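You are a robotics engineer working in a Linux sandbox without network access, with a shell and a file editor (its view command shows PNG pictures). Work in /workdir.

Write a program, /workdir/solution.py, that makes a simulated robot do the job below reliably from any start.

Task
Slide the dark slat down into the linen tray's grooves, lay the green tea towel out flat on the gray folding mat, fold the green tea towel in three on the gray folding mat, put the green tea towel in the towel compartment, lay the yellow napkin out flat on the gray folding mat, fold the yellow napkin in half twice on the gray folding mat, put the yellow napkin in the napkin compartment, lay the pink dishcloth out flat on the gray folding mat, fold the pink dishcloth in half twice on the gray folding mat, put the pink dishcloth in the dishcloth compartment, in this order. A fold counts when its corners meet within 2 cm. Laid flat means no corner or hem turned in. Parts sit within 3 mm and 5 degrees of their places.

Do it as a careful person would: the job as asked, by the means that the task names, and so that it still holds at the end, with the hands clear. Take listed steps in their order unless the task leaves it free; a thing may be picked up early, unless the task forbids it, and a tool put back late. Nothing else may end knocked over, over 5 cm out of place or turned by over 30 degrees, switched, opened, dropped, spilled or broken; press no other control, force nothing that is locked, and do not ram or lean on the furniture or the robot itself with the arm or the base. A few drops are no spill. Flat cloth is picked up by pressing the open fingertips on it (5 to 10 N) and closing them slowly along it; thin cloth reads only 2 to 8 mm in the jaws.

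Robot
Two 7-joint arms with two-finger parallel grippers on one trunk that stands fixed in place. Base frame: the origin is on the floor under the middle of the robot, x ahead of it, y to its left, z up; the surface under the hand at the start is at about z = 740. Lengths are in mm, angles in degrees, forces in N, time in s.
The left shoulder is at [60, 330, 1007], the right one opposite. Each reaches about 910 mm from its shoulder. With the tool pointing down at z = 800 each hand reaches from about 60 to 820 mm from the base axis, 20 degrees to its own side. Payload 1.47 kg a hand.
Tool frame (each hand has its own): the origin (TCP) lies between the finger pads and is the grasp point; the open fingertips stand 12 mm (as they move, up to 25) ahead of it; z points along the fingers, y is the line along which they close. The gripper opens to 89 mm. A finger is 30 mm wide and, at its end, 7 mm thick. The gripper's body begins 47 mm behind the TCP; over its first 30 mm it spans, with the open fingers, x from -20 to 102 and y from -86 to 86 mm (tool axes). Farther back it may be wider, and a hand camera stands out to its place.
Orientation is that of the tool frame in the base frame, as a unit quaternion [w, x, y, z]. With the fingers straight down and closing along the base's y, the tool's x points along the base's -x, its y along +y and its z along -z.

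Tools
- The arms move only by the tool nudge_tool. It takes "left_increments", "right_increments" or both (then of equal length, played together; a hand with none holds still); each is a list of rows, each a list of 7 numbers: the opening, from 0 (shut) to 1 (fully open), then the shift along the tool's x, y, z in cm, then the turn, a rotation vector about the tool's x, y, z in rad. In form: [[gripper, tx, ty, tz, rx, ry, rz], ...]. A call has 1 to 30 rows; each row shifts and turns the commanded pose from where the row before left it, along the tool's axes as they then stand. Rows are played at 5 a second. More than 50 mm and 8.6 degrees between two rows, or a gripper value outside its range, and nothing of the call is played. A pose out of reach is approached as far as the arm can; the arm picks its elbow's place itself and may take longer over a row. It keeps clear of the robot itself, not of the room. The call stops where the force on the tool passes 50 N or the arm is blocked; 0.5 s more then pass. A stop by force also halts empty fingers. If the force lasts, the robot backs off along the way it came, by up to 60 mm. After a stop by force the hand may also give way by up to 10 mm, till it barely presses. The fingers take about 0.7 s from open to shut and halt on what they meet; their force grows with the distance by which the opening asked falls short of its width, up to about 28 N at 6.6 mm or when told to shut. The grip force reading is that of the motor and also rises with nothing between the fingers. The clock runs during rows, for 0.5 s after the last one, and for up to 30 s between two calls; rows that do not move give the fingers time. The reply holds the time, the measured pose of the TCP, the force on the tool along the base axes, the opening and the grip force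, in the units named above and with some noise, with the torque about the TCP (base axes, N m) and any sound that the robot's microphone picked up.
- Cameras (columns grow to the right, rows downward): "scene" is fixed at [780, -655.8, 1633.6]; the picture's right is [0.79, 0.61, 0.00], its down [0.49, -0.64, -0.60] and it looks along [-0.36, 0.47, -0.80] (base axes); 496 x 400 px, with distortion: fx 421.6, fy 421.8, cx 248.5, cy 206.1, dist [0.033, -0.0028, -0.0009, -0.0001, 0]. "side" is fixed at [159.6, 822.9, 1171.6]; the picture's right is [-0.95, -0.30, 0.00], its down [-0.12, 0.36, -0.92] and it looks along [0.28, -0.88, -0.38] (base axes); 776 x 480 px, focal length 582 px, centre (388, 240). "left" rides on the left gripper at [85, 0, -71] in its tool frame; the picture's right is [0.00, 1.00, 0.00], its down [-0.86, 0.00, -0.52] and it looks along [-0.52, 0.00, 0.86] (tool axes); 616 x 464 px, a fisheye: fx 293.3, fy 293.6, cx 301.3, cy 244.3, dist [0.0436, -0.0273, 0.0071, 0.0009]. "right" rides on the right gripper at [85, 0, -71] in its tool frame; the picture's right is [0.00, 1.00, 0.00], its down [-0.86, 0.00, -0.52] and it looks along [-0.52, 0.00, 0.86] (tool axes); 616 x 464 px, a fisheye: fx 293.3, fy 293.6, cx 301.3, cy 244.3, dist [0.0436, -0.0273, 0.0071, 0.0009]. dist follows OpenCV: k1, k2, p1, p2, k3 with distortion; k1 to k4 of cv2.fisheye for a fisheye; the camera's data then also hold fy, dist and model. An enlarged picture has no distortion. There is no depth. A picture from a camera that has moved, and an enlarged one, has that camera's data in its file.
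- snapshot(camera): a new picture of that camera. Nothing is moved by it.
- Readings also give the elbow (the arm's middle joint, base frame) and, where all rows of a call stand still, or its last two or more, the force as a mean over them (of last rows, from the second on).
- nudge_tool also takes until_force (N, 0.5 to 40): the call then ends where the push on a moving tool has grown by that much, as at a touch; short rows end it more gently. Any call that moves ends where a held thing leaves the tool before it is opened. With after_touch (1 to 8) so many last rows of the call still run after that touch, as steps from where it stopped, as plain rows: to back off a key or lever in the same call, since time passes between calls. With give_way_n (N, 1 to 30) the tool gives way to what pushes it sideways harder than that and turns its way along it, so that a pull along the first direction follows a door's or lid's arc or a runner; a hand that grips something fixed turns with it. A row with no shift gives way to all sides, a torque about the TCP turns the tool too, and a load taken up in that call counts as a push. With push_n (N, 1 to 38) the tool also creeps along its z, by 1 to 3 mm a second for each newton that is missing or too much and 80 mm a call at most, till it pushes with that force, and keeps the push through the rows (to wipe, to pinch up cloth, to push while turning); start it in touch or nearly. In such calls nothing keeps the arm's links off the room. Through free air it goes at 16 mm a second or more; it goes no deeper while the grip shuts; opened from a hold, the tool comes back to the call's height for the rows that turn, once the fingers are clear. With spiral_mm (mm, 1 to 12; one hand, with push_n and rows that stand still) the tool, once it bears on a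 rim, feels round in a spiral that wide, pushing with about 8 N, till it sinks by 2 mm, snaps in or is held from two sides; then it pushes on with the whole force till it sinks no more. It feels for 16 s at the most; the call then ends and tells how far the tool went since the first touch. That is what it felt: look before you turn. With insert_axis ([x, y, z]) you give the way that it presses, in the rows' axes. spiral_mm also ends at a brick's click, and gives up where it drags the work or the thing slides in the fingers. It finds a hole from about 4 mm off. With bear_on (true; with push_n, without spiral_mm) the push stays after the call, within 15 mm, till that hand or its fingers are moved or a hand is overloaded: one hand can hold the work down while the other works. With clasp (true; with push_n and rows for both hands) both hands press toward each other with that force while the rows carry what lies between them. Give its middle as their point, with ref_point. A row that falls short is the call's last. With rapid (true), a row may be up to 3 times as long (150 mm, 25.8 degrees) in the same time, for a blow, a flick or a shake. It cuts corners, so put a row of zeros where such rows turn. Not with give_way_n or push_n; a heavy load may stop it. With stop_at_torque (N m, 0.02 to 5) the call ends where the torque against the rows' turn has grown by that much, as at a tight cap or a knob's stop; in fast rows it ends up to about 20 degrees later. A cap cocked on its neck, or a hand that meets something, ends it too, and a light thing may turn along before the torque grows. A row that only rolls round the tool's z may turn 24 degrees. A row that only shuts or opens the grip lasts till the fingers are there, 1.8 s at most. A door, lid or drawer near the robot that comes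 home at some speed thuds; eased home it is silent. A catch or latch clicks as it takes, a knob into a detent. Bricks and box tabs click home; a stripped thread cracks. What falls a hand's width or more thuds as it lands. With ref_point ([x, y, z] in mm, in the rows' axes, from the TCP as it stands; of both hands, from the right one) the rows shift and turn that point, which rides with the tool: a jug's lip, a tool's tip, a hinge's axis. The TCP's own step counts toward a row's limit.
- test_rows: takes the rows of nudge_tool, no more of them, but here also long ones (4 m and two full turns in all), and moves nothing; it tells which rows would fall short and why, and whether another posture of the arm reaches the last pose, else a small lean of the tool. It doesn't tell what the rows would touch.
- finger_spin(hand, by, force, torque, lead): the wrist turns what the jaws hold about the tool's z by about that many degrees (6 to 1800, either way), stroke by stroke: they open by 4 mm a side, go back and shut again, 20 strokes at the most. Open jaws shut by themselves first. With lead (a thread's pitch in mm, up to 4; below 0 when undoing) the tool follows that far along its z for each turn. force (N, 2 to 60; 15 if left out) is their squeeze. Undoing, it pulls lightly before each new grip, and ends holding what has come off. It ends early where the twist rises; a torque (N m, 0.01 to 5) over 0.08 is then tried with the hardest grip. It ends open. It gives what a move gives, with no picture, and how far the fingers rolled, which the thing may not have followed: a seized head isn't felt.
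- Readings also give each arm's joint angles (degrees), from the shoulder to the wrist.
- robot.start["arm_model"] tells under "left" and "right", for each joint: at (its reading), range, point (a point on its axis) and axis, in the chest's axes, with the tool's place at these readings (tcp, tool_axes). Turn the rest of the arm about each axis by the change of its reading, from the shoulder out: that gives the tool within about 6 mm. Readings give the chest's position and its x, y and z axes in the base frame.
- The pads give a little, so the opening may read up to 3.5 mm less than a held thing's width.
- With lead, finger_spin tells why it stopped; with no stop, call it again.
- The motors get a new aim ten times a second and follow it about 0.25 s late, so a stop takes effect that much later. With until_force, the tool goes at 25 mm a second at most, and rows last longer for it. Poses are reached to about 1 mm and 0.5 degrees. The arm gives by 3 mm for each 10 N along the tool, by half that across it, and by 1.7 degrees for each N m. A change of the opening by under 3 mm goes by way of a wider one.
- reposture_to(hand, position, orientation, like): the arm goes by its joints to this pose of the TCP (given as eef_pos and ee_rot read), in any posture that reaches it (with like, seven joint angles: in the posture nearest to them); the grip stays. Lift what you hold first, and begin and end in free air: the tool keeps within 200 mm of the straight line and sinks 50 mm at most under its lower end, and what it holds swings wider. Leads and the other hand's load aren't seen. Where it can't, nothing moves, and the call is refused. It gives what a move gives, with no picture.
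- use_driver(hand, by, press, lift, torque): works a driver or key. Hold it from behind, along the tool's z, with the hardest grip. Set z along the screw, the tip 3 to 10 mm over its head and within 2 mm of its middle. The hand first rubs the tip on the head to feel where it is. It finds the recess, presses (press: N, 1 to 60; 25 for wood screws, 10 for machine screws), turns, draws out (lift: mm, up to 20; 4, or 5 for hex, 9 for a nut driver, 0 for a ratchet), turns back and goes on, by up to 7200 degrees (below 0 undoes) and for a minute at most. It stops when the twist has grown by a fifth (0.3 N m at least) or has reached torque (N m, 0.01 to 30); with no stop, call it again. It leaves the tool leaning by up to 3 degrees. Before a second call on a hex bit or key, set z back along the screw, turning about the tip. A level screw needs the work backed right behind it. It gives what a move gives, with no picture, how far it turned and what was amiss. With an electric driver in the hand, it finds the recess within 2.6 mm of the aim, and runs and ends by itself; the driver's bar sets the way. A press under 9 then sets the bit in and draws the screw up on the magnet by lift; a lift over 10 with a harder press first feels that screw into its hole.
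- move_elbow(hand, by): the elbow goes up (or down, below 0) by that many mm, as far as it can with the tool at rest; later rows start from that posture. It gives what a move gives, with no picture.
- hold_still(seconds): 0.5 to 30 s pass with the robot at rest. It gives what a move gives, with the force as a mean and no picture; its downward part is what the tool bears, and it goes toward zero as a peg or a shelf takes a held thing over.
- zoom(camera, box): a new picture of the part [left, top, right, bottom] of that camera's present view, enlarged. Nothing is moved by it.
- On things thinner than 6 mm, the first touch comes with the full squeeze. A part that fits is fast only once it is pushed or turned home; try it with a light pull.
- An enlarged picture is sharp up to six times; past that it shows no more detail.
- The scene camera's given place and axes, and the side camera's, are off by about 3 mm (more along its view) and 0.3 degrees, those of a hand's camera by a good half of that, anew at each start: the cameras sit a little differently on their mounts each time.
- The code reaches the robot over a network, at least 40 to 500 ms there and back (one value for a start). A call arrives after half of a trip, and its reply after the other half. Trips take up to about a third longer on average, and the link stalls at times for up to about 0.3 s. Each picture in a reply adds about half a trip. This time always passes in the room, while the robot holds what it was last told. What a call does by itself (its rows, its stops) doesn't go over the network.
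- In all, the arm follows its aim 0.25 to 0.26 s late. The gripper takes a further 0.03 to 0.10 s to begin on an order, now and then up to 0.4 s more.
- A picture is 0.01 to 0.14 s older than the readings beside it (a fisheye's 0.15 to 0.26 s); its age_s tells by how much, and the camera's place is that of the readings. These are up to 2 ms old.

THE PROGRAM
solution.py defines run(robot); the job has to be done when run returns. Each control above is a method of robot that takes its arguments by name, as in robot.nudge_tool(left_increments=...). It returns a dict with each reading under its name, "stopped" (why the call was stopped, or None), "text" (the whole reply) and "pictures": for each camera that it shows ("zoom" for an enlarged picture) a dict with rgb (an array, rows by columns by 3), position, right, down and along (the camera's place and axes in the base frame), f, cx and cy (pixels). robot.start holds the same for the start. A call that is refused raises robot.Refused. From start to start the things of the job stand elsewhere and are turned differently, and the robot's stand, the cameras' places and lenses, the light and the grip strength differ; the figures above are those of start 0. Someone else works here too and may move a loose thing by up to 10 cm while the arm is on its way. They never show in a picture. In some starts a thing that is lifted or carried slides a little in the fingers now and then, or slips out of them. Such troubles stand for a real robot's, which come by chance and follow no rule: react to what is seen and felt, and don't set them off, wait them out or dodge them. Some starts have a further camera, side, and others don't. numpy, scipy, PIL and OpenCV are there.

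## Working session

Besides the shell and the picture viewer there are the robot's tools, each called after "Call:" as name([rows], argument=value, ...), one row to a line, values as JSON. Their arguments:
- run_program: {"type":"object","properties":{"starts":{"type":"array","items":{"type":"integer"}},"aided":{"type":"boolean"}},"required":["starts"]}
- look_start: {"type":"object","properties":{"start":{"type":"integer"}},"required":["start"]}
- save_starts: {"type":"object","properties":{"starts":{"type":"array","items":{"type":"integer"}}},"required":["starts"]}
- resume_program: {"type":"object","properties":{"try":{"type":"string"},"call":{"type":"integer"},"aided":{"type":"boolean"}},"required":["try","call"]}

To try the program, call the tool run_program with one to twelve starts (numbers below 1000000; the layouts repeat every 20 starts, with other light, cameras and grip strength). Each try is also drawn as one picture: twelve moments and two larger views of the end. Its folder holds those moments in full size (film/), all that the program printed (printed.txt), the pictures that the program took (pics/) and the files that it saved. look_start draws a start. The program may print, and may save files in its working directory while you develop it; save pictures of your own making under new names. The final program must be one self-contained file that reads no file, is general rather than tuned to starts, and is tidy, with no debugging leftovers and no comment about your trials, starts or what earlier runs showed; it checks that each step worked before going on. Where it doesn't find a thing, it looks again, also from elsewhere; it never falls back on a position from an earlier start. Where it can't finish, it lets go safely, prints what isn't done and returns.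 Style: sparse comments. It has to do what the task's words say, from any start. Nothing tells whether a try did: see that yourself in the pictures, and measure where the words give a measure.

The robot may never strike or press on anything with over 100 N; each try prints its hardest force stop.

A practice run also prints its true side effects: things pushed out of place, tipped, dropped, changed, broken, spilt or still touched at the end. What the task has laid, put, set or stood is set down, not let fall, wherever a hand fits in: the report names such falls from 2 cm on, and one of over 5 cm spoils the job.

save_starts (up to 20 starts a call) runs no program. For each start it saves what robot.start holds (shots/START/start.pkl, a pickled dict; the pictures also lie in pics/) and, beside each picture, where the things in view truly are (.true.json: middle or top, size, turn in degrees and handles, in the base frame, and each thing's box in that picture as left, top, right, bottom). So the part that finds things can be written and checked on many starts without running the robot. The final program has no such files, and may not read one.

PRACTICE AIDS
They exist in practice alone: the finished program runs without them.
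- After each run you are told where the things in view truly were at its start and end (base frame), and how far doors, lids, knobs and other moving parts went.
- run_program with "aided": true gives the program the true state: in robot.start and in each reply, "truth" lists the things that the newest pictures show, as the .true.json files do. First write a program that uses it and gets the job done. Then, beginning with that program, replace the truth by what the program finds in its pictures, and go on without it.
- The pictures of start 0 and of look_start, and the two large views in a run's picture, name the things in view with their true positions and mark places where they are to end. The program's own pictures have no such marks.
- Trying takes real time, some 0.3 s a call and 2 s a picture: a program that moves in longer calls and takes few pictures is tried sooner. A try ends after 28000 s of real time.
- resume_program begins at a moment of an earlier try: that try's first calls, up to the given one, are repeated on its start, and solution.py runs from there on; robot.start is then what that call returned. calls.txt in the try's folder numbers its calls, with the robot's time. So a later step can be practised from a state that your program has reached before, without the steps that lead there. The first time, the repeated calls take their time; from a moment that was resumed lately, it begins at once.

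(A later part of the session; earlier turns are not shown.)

```bash
cd /workdir; wc -l dev/p*_*.py; cat dev/p1_rig.py dev/p2_see.py
```

```text
  250 dev/p1_rig.py
  281 dev/p2_see.py
  119 dev/p3_hold.py
  124 dev/p4_bench.py
  264 dev/p5_slat.py
   78 dev/p6_fingers.py
  396 dev/p7_cloth.py
   25 dev/p8_run.py
 1537 total
import itertools
import math
from typing import NamedTuple

import cv2
import numpy as np
from scipy import ndimage, optimize
from scipy.spatial.transform import Rotation

HANDS = ("left", "right")
SIDE = {"left": 1, "right": -1}
OTHER = {"left": "right", "right": "left"}
SHOULDER = {"left": np.array([60.0, 330.0, 1007.0]), "right": np.array([60.0, -330.0, 1007.0])}
FULL_OPEN = 89.0
TIP = 24.3  # shut fingertips ahead of the TCP
TABLE_Z = 740.0
MAT_Z = 743.0
TRAY_FLOOR = 746.0
RIM_Z = 782.0
MAT_SIZE = (290.0, 500.0, 3.0)
TRAY_SIZE = (192.0, 714.0, 42.0)
SLAT_SIZE = (174.0, 8.0, 50.0)
WALL = 8.0
CLOTHS = {"green": (416.0, 270.0), "yellow": (260.0, 260.0), "pink": (256.0, 256.0)}


def unit(v):
    v = np.asarray(v, float)
    return v / (np.linalg.norm(v) + 1e-12)


def heading(degrees):
    return np.array([math.cos(math.radians(degrees)), math.sin(math.radians(degrees))])


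def bearing(v):
    return math.degrees(math.atan2(v[1], v[0]))


def perp(v):
    return np.array([-v[1], v[0]])


def dist(a, b):
    return float(np.linalg.norm(np.subtract(a, b)))


def wrap(degrees, period=360.0):
    return (degrees + period / 2) % period - period / 2


def tip_lead(width):
    """How much farther the fingertips stand out at this opening than when shut."""
    return math.sqrt(55.0 ** 2 - (width / 2 - 9.0) ** 2) - 54.26


class Pose(NamedTuple):
    """Place of the shut fingertips, turn about the vertical, lean of the fingers, opening."""
    x: float
    y: float
    z: float
    yaw: float
    lx: float = 0.0
    ly: float = 0.0
    w: float = 0.0

    @property
    def xy(self):
        return np.array([self.x, self.y])

    @property
    def lean(self):
        return np.array([self.lx, self.ly])

    def but(self, xy=None, lean=None, up=0.0, **fields):
        if xy is not None:
            fields.update(x=xy[0], y=xy[1])
        if lean is not None:
            fields.update(lx=lean[0], ly=lean[1])
        fields["z"] = fields.get("z", self.z) + up
        return self._replace(**fields)

    def frame(self):
        c, s = heading(self.yaw)
        axes = cv2.Rodrigues(np.radians([self.ly, -self.lx, 0.0]))[0] @ [[-c, -s, 0], [-s, c, 0], [0, 0, -1]]
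        return np.array(self[:3]) - TIP * axes[:, 2], axes


def pose_of(tcp, axes, width, near_yaw):
    z = axes[:, 2]
    lean = unit(z[:2]) * math.degrees(math.acos(np.clip(-z[2], -1, 1)))
    upright = Rotation.from_rotvec([-lean[1], lean[0], 0.0], degrees=True).as_matrix() @ axes
    yaw = near_yaw + wrap(bearing(-upright[:, 0]) - near_yaw)
    return Pose(*(tcp + TIP * z), yaw, *lean, width)


def stretch_of(hand, pose):
    """Distance from the shoulder to the wrist at this pose."""
    tcp, axes = pose.frame()
    z = axes[:, 2]
    flange = tcp - 247.0 * z - SHOULDER[hand]
    along = flange @ z
    return math.hypot(along, np.linalg.norm(flange - along * z) - 76.0)


def reaching(hand, pose, axis=None):
    """The pose, leaning (only along axis, if given) so that the arm is neither overstretched nor doubled up."""
    away = unit(pose.xy - SHOULDER[hand][:2])
    if axis is not None:
        away = axis * np.sign(axis @ away)
    for _ in range(24):
        stretch = stretch_of(hand, pose)
        if stretch > 632:
            pose = pose.but(lean=pose.lean + 2 * away)
        elif stretch < 205 and pose.lean @ away > -15:
            pose = pose.but(lean=pose.lean - 2 * away)
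        else:
            break
    return pose


def wrist_turn(hand, xy, yaw):
    """Roughly how far the last joint is from its middle, with the fingers pointing down."""
    return yaw - SIDE[hand] * 180.0 - bearing(np.subtract(xy, SHOULDER[hand][:2]))


class Setback(Exception):
    """A step went wrong in a way that a new look and a new try may mend."""


class Rig:
    """Moves the hands through waypoints and keeps their commanded poses."""

    def __init__(self, robot):
        self.robot = robot
        self.last = robot.start
        self.aim = {}
        for h in HANDS:
            yaw = SIDE[h] * self.last[h + "_joint angles"][6] - wrist_turn(h, self.last[h + "_eef_pos"][:2], 0.0)
            self.aim[h] = Pose(0, 0, 0, yaw, w=self.width(h))
            self.aim[h] = self.measured(h)

    def width(self, hand):
        return self.last[hand + "_width"]

    def force(self, hand):
        return np.array(self.last.get(hand + "_mean force", self.last[hand + "_force"]), float)

    def measured(self, hand):
        w, x, y, z = self.last[hand + "_ee_rot"]
        return pose_of(np.array(self.last[hand + "_eef_pos"], float),
                       Rotation.from_quat([x, y, z, w]).as_matrix(), self.aim[hand].w, self.aim[hand].yaw)

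    def plan(self, paths, step, turn, least):
        """Cuts the waypoints into poses, one a row, in step for both hands."""
        chain = {h: [self.aim[h]] for h in paths}
        for i in range(max(map(len, paths.values()))):
            ends = {h: (np.array(chain[h][-1], float), np.array(p[min(i, len(p) - 1)], float))
                    for h, p in paths.items()}
            pace = step[i] if isinstance(step, (list, tuple)) else step
            count = least
            for a, b in ends.values():
                swing = abs(b[3] - a[3]) + dist(a[4:6], b[4:6])
                shift = dist(a[:3], b[:3]) + TIP * math.radians(dist(a[4:6], b[4:6]))
                count = max(count, math.ceil(shift / pace), math.ceil(swing / turn))
            for h, (a, b) in ends.items():
                chain[h] += [Pose(*(a + (b - a) * k / count)) for k in range(1, count + 1)]
        return chain

    @staticmethod
    def rows(chain):
        frames = [p.frame() for p in chain]
        return [[float(np.clip(p.w / FULL_OPEN, 0, 1)), *(r0.T @ (p1 - p0) / 10).tolist(),
                 *Rotation.from_matrix(r0.T @ r1).as_rotvec().tolist()]
                for p, (p0, r0), (p1, r1) in zip(chain[1:], frames, frames[1:])]

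    def move(self, paths, step=45.0, turn=8.0, least=1, rest=0, **options):
        """Plays waypoints (a pose or a list for each hand); gives the reason if it ended early."""
        paths = {h: [reaching(h, q) for q in ([p] if isinstance(p, Pose) else p)] for h, p in paths.items()}
        chain = {h: c + c[-1:] * rest for h, c in self.plan(paths, step, turn, least).items()}
        for first in range(0, len(next(iter(chain.values()))) - 1, 30):
            part = {h: c[first:first + 31] for h, c in chain.items()}
            self.last = self.robot.nudge_tool(**{h + "_increments": self.rows(c) for h, c in part.items()}, **options)
            why = self.last["stopped"]
            self.aim.update({h: c[-1] for h, c in part.items()})
            if not why and self.astray(part):
                self.trace(part, "astray")  # DEV
                self.last = self.robot.hold_still(seconds=0.6)
                why = self.astray(part) and "a hand could not get to its place"
            self.trace(part, why)  # DEV
            if why:
                for h, c in part.items():
                    self.aim[h] = self.on_path(h, c) if "row's line" in why else self.measured(h)
                return why
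        return None

    def on_path(self, hand, chain):
        steps = np.linspace(np.array(chain[:-1], float), np.array(chain[1:], float), 30).reshape(-1, 7)
        return Pose(*steps[np.argmin(np.linalg.norm(steps[:, :3] - self.measured(hand)[:3], axis=1))])

    def astray(self, hands):
        return any(dist(self.measured(h)[:3], self.aim[h][:3]) > 14
                   or abs(self.measured(h).yaw - self.aim[h].yaw) > 6 for h in hands)

    def tidy_arm(self, hand):
        """Brings an elbow that has swung far round back to the top."""
        if abs(self.last[hand + "_joint angles"][2]) < 95:
            return
        p = self.aim[hand]
        tcp, axes = p.frame()
        x, y, z, w = Rotation.from_matrix(axes).as_quat()
        like = [-SIDE[hand] * bearing(p.xy - SHOULDER[hand][:2]), -20, 0, 130, 0, 70,
                SIDE[hand] * wrist_turn(hand, p.xy, p.yaw)]
        try:
            self.last = self.robot.reposture_to(hand=hand, position=tcp.tolist(), orientation=[w, x, y, z], like=like)
        except self.robot.Refused as e:
            log("REFUSED", e)  # DEV
            return
        self.trace({hand: [p]}, "reposture")  # DEV
        if self.astray([hand]):
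            self.aim[hand] = self.measured(hand)

    def go(self, paths, **how):
        why = self.move(paths, **how)
        if why:
            raise Setback(why)

    def travel(self, paths, rest=0):
        """A quick move of empty hands through free air."""
        self.go(paths, step=70.0, turn=20.0, rest=rest, rapid=True)
        for h in paths if rest else ():
            aim, seen = np.array(self.aim[h]), np.array(self.measured(h))
            if dist(aim[:3], seen[:3]) > 2.5 or dist(aim[3:6], seen[3:6]) > 0.7:
                self.aim[h] = Pose(*(aim + 0.8 * (seen - aim)))

    def snapshot(self, camera):
        return self.robot.snapshot(camera=camera)["pictures"][camera]

    def trace(self, part, why):  # DEV
        r = self.last  # DEV
        out = []  # DEV
        for h, c in part.items():  # DEV
            m = self.measured(h)  # DEV
            out.append("%s %s err %s F %s w %.1f q %s" % (h[0], np.round(c[-1]).astype(int).tolist(), np.round(np.subtract(m[:4], c[-1][:4]), 1).tolist(), self.force(h).round(1).tolist(), self.width(h), np.round(r[h + "_joint angles"]).astype(int).tolist()))  # DEV
        log("  %.1f n%d" % (r["time_s"], len(c) - 1), " | ".join(out), (why or "") and "STOP " + why + " // " + " / ".join(l for l in r["text"].split("\n") if not l.startswith(("left_", "right_", "chest", "time"))))  # DEV


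def log(*a):  # DEV
    LOG.write(" ".join(str(x) for x in a) + "\n"); LOG.flush()  # DEV
LOG = open("log.txt", "w")  # DEV


def project(picture, points):
    """Pixels of a hand camera's fisheye picture at which these points show."""
    d = np.asarray(points, float) - picture["position"]
    x, y, z = d @ picture["right"], d @ picture["down"], d @ picture["along"]
    r = np.hypot(x, y) + 1e-9
    t = np.arctan2(r, z)
    scale = t * (1 + sum(k * np.minimum(t, 1.3) ** (2 * i + 2) for i, k in enumerate(picture["dist"]))) / r
    return np.stack([picture["f"] * x * scale + picture["cx"], picture["fy"] * y * scale + picture["cy"]], -1)


def clear_part(picture, width):
    """The pixels of a hand camera that neither the gripper nor the lens's rim hides."""
    rows, cols = picture["rgb"].shape[:2]
    v, u = np.mgrid[:rows, :cols]
    u, v = np.abs(u - picture["cx"]), v - picture["cy"]
    gap = 1.25 * width
    finger = (v > 22 + 0.2 * width) & (u > gap - 12 - 0.3 * np.clip(v - 40, 0, 60)) & (u < gap + 45 + 0.9 * (v - 22))
    return (~finger & (v < 150) & (np.hypot(u, v) < 318)).astype(np.uint8)


class Plan:
    """A picture laid out on a level plane, rows along x and columns along y."""

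    def __init__(self, view, centre, size, z, res=1.0):
        picture, clear, white = view
        self.origin, self.res, self.z = np.subtract(centre[:2], np.divide(size, 2)), res, z
        self.eye = np.array(picture["position"], float)
        rows, cols = (math.ceil(side / res / 4) for side in size)
        coarse = np.moveaxis(np.mgrid[:rows, :cols], 0, -1) * 4 + 1.5
        points = np.dstack([self.place(coarse), np.full((rows, cols), z)])
        uv = cv2.resize(project(picture, points).astype(np.float32), (cols * 4, rows * 4))
        self.rgb = cv2.remap(picture["rgb"], uv, None, cv2.INTER_CUBIC).astype(np.float32) / white
        self.seen = cv2.remap(clear, uv, None, cv2.INTER_NEAREST) > 0
        level = np.log(cv2.GaussianBlur(self.rgb, (0, 0), 0.8) + 4)
        self.red, self.blue = level[..., 0] - level[..., 1], level[..., 2] - level[..., 1]
        self.light = np.exp(level[..., 1]) - 4

    def place(self, cells):
        return self.origin + np.asarray(cells, float) * self.res

    def cell(self, points):
        return (np.asarray(points, float) - self.origin) / self.res

    def sample(self, layer, points):
        cells = np.moveaxis(self.cell(points), -1, 0)
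        return ndimage.map_coordinates(np.asarray(layer, np.float32), cells, order=1)

    def grid(self):
        return self.place(np.moveaxis(np.mgrid[:self.seen.shape[0], :self.seen.shape[1]], 0, -1))

    def colour(self, name):
        """Pixels surely of that colour, and pixels that may be."""
        r, b = self.red, self.blue
        if name == "green":
            sure, maybe = (r < -0.15) & (b < -0.15), r + 0.45 * b < -0.085
            maybe &= r < 0.035
        elif name == "yellow":
            sure, maybe = (b < -0.75) & (r < -0.36 * b), (b < -0.38) & (r < -0.42 * b)
        else:
            sure, maybe = (r > 0.25) & (b > -0.15), (r + 0.5 * b > 0.09) & (b > -0.2)
        return sure & self.seen & (self.light > 12), maybe & self.seen

    def likeness(self, name):
        """From -1 to 1, how much each cell looks like that thing; 0 where it may be hidden."""
        r, b = self.red, self.blue
        dark_wood = np.minimum(r + 0.55 * b - 0.105, -0.08 - b) / 0.04
        cloth = np.any([self.colour(c)[0] for c in CLOTHS], axis=0)
        if name == "slat":
            level, hidden = dark_wood, (self.light < 22) & (np.hypot(r, b) < 0.2)
        elif name == "tray":
            level, hidden = np.minimum(r - 0.17, -0.33 - b) / 0.08, cloth | (dark_wood > 0.6)
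        else:
            level, hidden = np.minimum(b + 0.055, 0.1 - np.abs(r)) / 0.04, cloth
        return np.clip(level, -1, 1) * (self.seen & ~hidden)

    def patches(self, name, least):
        """The places of the cells of each patch of at least that area that looks like the thing."""
        mask = cv2.GaussianBlur(self.likeness(name).astype(np.float32), (0, 0), 1.2 / self.res) > 0.15
        labels, count = ndimage.label(mask)
        sizes = np.bincount(labels.ravel())[1:] * self.res ** 2
        return [self.place(np.argwhere(labels == i + 1)) for i in np.argsort(-sizes) if sizes[i] >= least]

    def shadow(self, points):
        """Where points in space show on the plane."""
        d = np.asarray(points, float) - self.eye
        return self.eye[:2] + d[..., :2] * (self.z - self.eye[2]) / np.minimum(d[..., 2:], -5.0)

    def cloth_mask(self, name):
        sure, maybe = self.colour(name)
        disc = lambda mm: cv2.getStructuringElement(cv2.MORPH_ELLIPSE, (int(mm / self.res) | 1,) * 2)
        sure = cv2.morphologyEx(sure.astype(np.uint8), cv2.MORPH_OPEN, disc(3))
        mask = ((maybe & (cv2.dilate(sure, disc(33)) > 0)) | (sure > 0)).astype(np.uint8)
        mask = cv2.morphologyEx(cv2.morphologyEx(mask, cv2.MORPH_CLOSE, disc(5)), cv2.MORPH_OPEN, disc(3))
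        labels, count = ndimage.label(mask)
        if not count:
            return mask > 0
        weight = ndimage.sum(sure, labels, range(1, count + 1))
        return ndimage.binary_fill_holes(labels == 1 + np.argmax(weight)) & (weight.max() * self.res ** 2 > 300)


class Tip(NamedTuple):
    """A point of a cloth's outline, with the directions and straight lengths of its two edges."""
    at: np.ndarray
    angle: float
    inward: np.ndarray
    edges: tuple
    runs: tuple
    index: int

    @property
    def squareness(self):
        """From 0 to 1, how much it looks like a free corner of the cloth."""
        return math.exp(-((self.angle - 90) / 22) ** 2) * min(1, min(self.runs) / 50)


class Shape:
    """A cloth's outline as seen from above, a point every millimetre."""

    def __init__(self, plan, mask):
        self.plan, self.mask = plan, mask
        self.area = mask.sum() * plan.res ** 2
        self.centre = plan.place(ndimage.center_of_mass(mask))
        self.whole = bool(plan.seen[ndimage.binary_dilation(mask, iterations=3)].all()
                          and not (mask[[0, -1]].any() or mask[:, [0, -1]].any()))
        line = max(cv2.findContours(mask.astype(np.uint8), cv2.RETR_EXTERNAL, cv2.CHAIN_APPROX_NONE)[0], key=len)
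        line = ndimage.gaussian_filter1d(plan.place(line[:, 0, ::-1]), 1.5, axis=0, mode="wrap")
        if cv2.contourArea(line.astype(np.float32), True) < 0:
            line = line[::-1]
        line = np.vstack([line, line[:1]])
        along = np.r_[0, np.cumsum(np.linalg.norm(np.diff(line, axis=0), axis=1))]
        self.line = np.stack([np.interp(np.arange(int(along[-1])), along, line[:, i]) for i in (0, 1)], 1)
        self.tips, self.quad = self.find_tips(), Quad(self.line)
        other = ((plan.red > 0.16) | (plan.red < -0.1)) & plan.seen & ~ndimage.binary_dilation(mask, iterations=4)
        self.room = ndimage.distance_transform_edt(~ndimage.binary_opening(other, iterations=2)) * plan.res

    def edge(self, way):
        """The middle of the side that faces that way, its outward direction and the length behind it."""
        c = self.quad.facing(way)
        out, middle = -perp(unit(c[1] - c[0])), (c[0] + c[1]) / 2
        near = self.line[np.abs((self.line - middle) @ perp(out)) < 16]
        return middle + out * ((near - middle) @ out).max(), out, (dist(c[0], c[3]) + dist(c[1], c[2])) / 2

    def span(self, first, last):
        way = 1 if last >= first else -1
        return self.line[np.arange(first, last + way, way) % len(self.line)]

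    def run(self, index, way):
        """How far the outline goes on nearly straight."""
        for length in range(20, len(self.line) // 2, 5):
            part = self.span(index + 3 * way, index + length * way)
            if np.abs((part - part[0]) @ perp(unit(part[-1] - part[0]))).max() > 2.5 + 0.035 * length:
                break
        return length - 5

    def find_tips(self):
        ahead, back = np.roll(self.line, -16, 0) - self.line, np.roll(self.line, 16, 0) - self.line
        cross = ahead[:, 0] * back[:, 1] - ahead[:, 1] * back[:, 0]
        angle = np.degrees(np.arctan2(cross, (ahead * back).sum(1))) % 360
        tips = []
        for i in np.flatnonzero((angle == ndimage.minimum_filter1d(angle, 31, mode="wrap")) & (angle < 150)):
            runs = self.run(i, 1), self.run(i, -1)
            lines = []
            for way, length in zip((1, -1), runs):
                part = self.span(i + 4 * way, i + min(length, 45) * way)
                axis = np.linalg.svd(part - part.mean(0))[2][0]
                lines.append((part.mean(0), axis * np.sign(axis @ (part[-1] - part[0]))))
            (p, a), (q, b) = lines
            at = p + a * ((q - p) @ perp(b)) / (a @ perp(b) + 1e-9)
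            at = self.line[i] + unit(at - self.line[i]) * min(dist(at, self.line[i]), 4.0)
            opening = (bearing(b) - bearing(a)) % 360
            tips.append(Tip(at, opening, heading(bearing(a) + opening / 2), (a, b), runs, int(i)))
        return tips


def white_of(picture):
    """The camera's colour cast, from the gray things in view."""
    rgb = cv2.blur(picture["rgb"], (5, 5))[:260:3, 100:-100:3].reshape(-1, 3).astype(float) + 4
    tint = np.log(rgb[:, [0, 2]] / rgb[:, [1]])
    centre = np.array([0.0, 0.03])
    for radius in (0.09, 0.05, 0.04):
        near = (np.linalg.norm(tint - centre, axis=1) < radius) & (rgb[:, 1] > 40) & (rgb[:, 1] < 125)
        if near.sum() > 200:
            centre = np.median(tint[near], axis=0)
    return np.exp([centre[0], 0.0, centre[1]]).astype(np.float32)


class Quad:
    """The four straight sides that fit an outline best, corners counter-clockwise."""

    def __init__(self, line):
        self.corners = cv2.boxPoints(cv2.minAreaRect(line.astype(np.float32))).astype(float)
        if cv2.contourArea(self.corners.astype(np.float32), True) < 0:
            self.corners = self.corners[::-1]
        for band in (30, 14, 8):
            sides = []
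            for a, b in zip(self.corners, np.roll(self.corners, -1, 0)):
                along, across = (line - a) @ unit(b - a) / dist(a, b), (line - a) @ perp(unit(b - a))
                part = line[(along > 0.08) & (along < 0.92) & (np.abs(across) < band)]
                part = part if len(part) > 20 else np.array([a, b])
                sides.append((part.mean(0), np.linalg.svd(part - part.mean(0), full_matrices=False)[2][0]))
            self.corners = np.array([p + a * ((q - p) @ perp(b)) / (a @ perp(b) + 1e-9)
                                     for (p, a), (q, b) in zip(np.roll(np.array(sides), 1, 0), sides)])
        self.centre = self.corners.mean(0)
        self.sides = np.roll(self.corners, -1, 0) - self.corners
        self.lengths = np.linalg.norm(self.sides, axis=1)
        rim = np.concatenate([c + np.linspace(0, 1, 40)[:, None] * s for c, s in zip(self.corners, self.sides)])
        self.misfit = float(np.linalg.norm(rim[:, None] - line[None, ::2], axis=2).min(1).max())

    def facing(self, way):
        """Corners (front right, front left, back left, back right) seen along that bearing."""
        first = int(np.argmax(self.sides @ heading(way + 90) / self.lengths))
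        return np.roll(self.corners, -first, 0)


CORNERS = np.array(list(itertools.product((-0.5, 0.5), repeat=3)))
EDGES = np.array([(i, i | bit) for i in range(8) for bit in (1, 2, 4) if not i & bit])


class Box(NamedTuple):
    """A block in space; the columns of `axes` are its own x, y and z."""
    centre: np.ndarray
    axes: np.ndarray
    size: tuple

    @classmethod
    def level(cls, xy, foot, yaw, size):
        return cls(np.array([*xy, foot + size[2] / 2]), Rotation.from_euler("z", yaw, degrees=True).as_matrix(), size)

    @property
    def xy(self):
        return self.centre[:2]

    @property
    def yaw(self):
        return bearing(self.axes[:, 0])

    def at(self, x=0.0, y=0.0, z=0.0):
        return self.centre + self.axes @ [x, y, z]

    def local(self, xy):
        return (np.asarray(xy, float) - self.xy) @ self.axes[:2, :2]

    def covers(self, xy, margin=0.0):
        return (np.abs(self.local(xy)) < np.array(self.size[:2]) / 2 + margin).all(-1)

    def corners(self):
        return self.centre + (CORNERS * self.size) @ self.axes.T

    def moved(self, step):
        """Shifted (mm) and turned (degrees) along and about its own axes."""
        turn = cv2.Rodrigues(np.radians(np.asarray(step[3:], float)))[0]
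        return Box(self.at(*step[:3]), self.axes @ turn, self.size)

    def summed(self, plan, sums):
        """The sum of a layer over the block's silhouette, from the layer's running sums along its rows."""
        a, b = plan.cell(plan.shadow(self.corners()))[EDGES.T]
        first, last = min(a[:, 0].min(), b[:, 0].min()), max(a[:, 0].max(), b[:, 0].max())
        rows = first + (last - first) * np.linspace(0.004, 0.996, 125)
        t = (rows[:, None] - a[:, 0]) / (b[:, 0] - a[:, 0] + 1e-9)
        cols, on = a[:, 1] + t * (b[:, 1] - a[:, 1]) + 0.5, (t >= 0) & (t <= 1)
        ends = np.r_[np.where(on, cols, 1e6).min(1), np.where(on, cols, -1e6).max(1)]
        value = ndimage.map_coordinates(sums, [np.r_[rows, rows] + 1, ends], order=1, mode="nearest")
        return (value[125:] - value[:125]).mean() * (last - first) * plan.res ** 2

    def fitted(self, plans, name, spread, rounds=2):
        """The nearby pose whose silhouettes match best, and how well, from 0 to 1; `spread` frees the six moves."""
        running = lambda layer: np.cumsum(np.pad(layer, 1), axis=1, dtype=np.float32)
        layers = [p.likeness(name) for p in plans]
        sums, free, box = [running(layer) for layer in layers], np.diag(spread)[np.flatnonzero(spread)], self
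        score = lambda b, tables=sums: sum(b.summed(p, t) for p, t in zip(plans, tables))
        for k in range(rounds):
            simplex = np.vstack([np.zeros(len(free)), np.eye(len(free))]) * (-0.4) ** k
            best = optimize.minimize(lambda x: -score(box.moved(x @ free)), simplex[0], method="Nelder-Mead",
                                     options=dict(initial_simplex=simplex, xatol=0.01, fatol=0.5, maxfev=400))
            box = box.moved(best.x @ free)
        wider = box._replace(size=tuple(s + 10 for s in box.size))
        alike, seen = [running(layer > 0) for layer in layers], [running(layer != 0) for layer in layers]
        inside = score(box, alike)
        return box, inside / max(score(wider, alike) + score(box, seen) - inside, 0.3 * box.size[0] * box.size[1])
```

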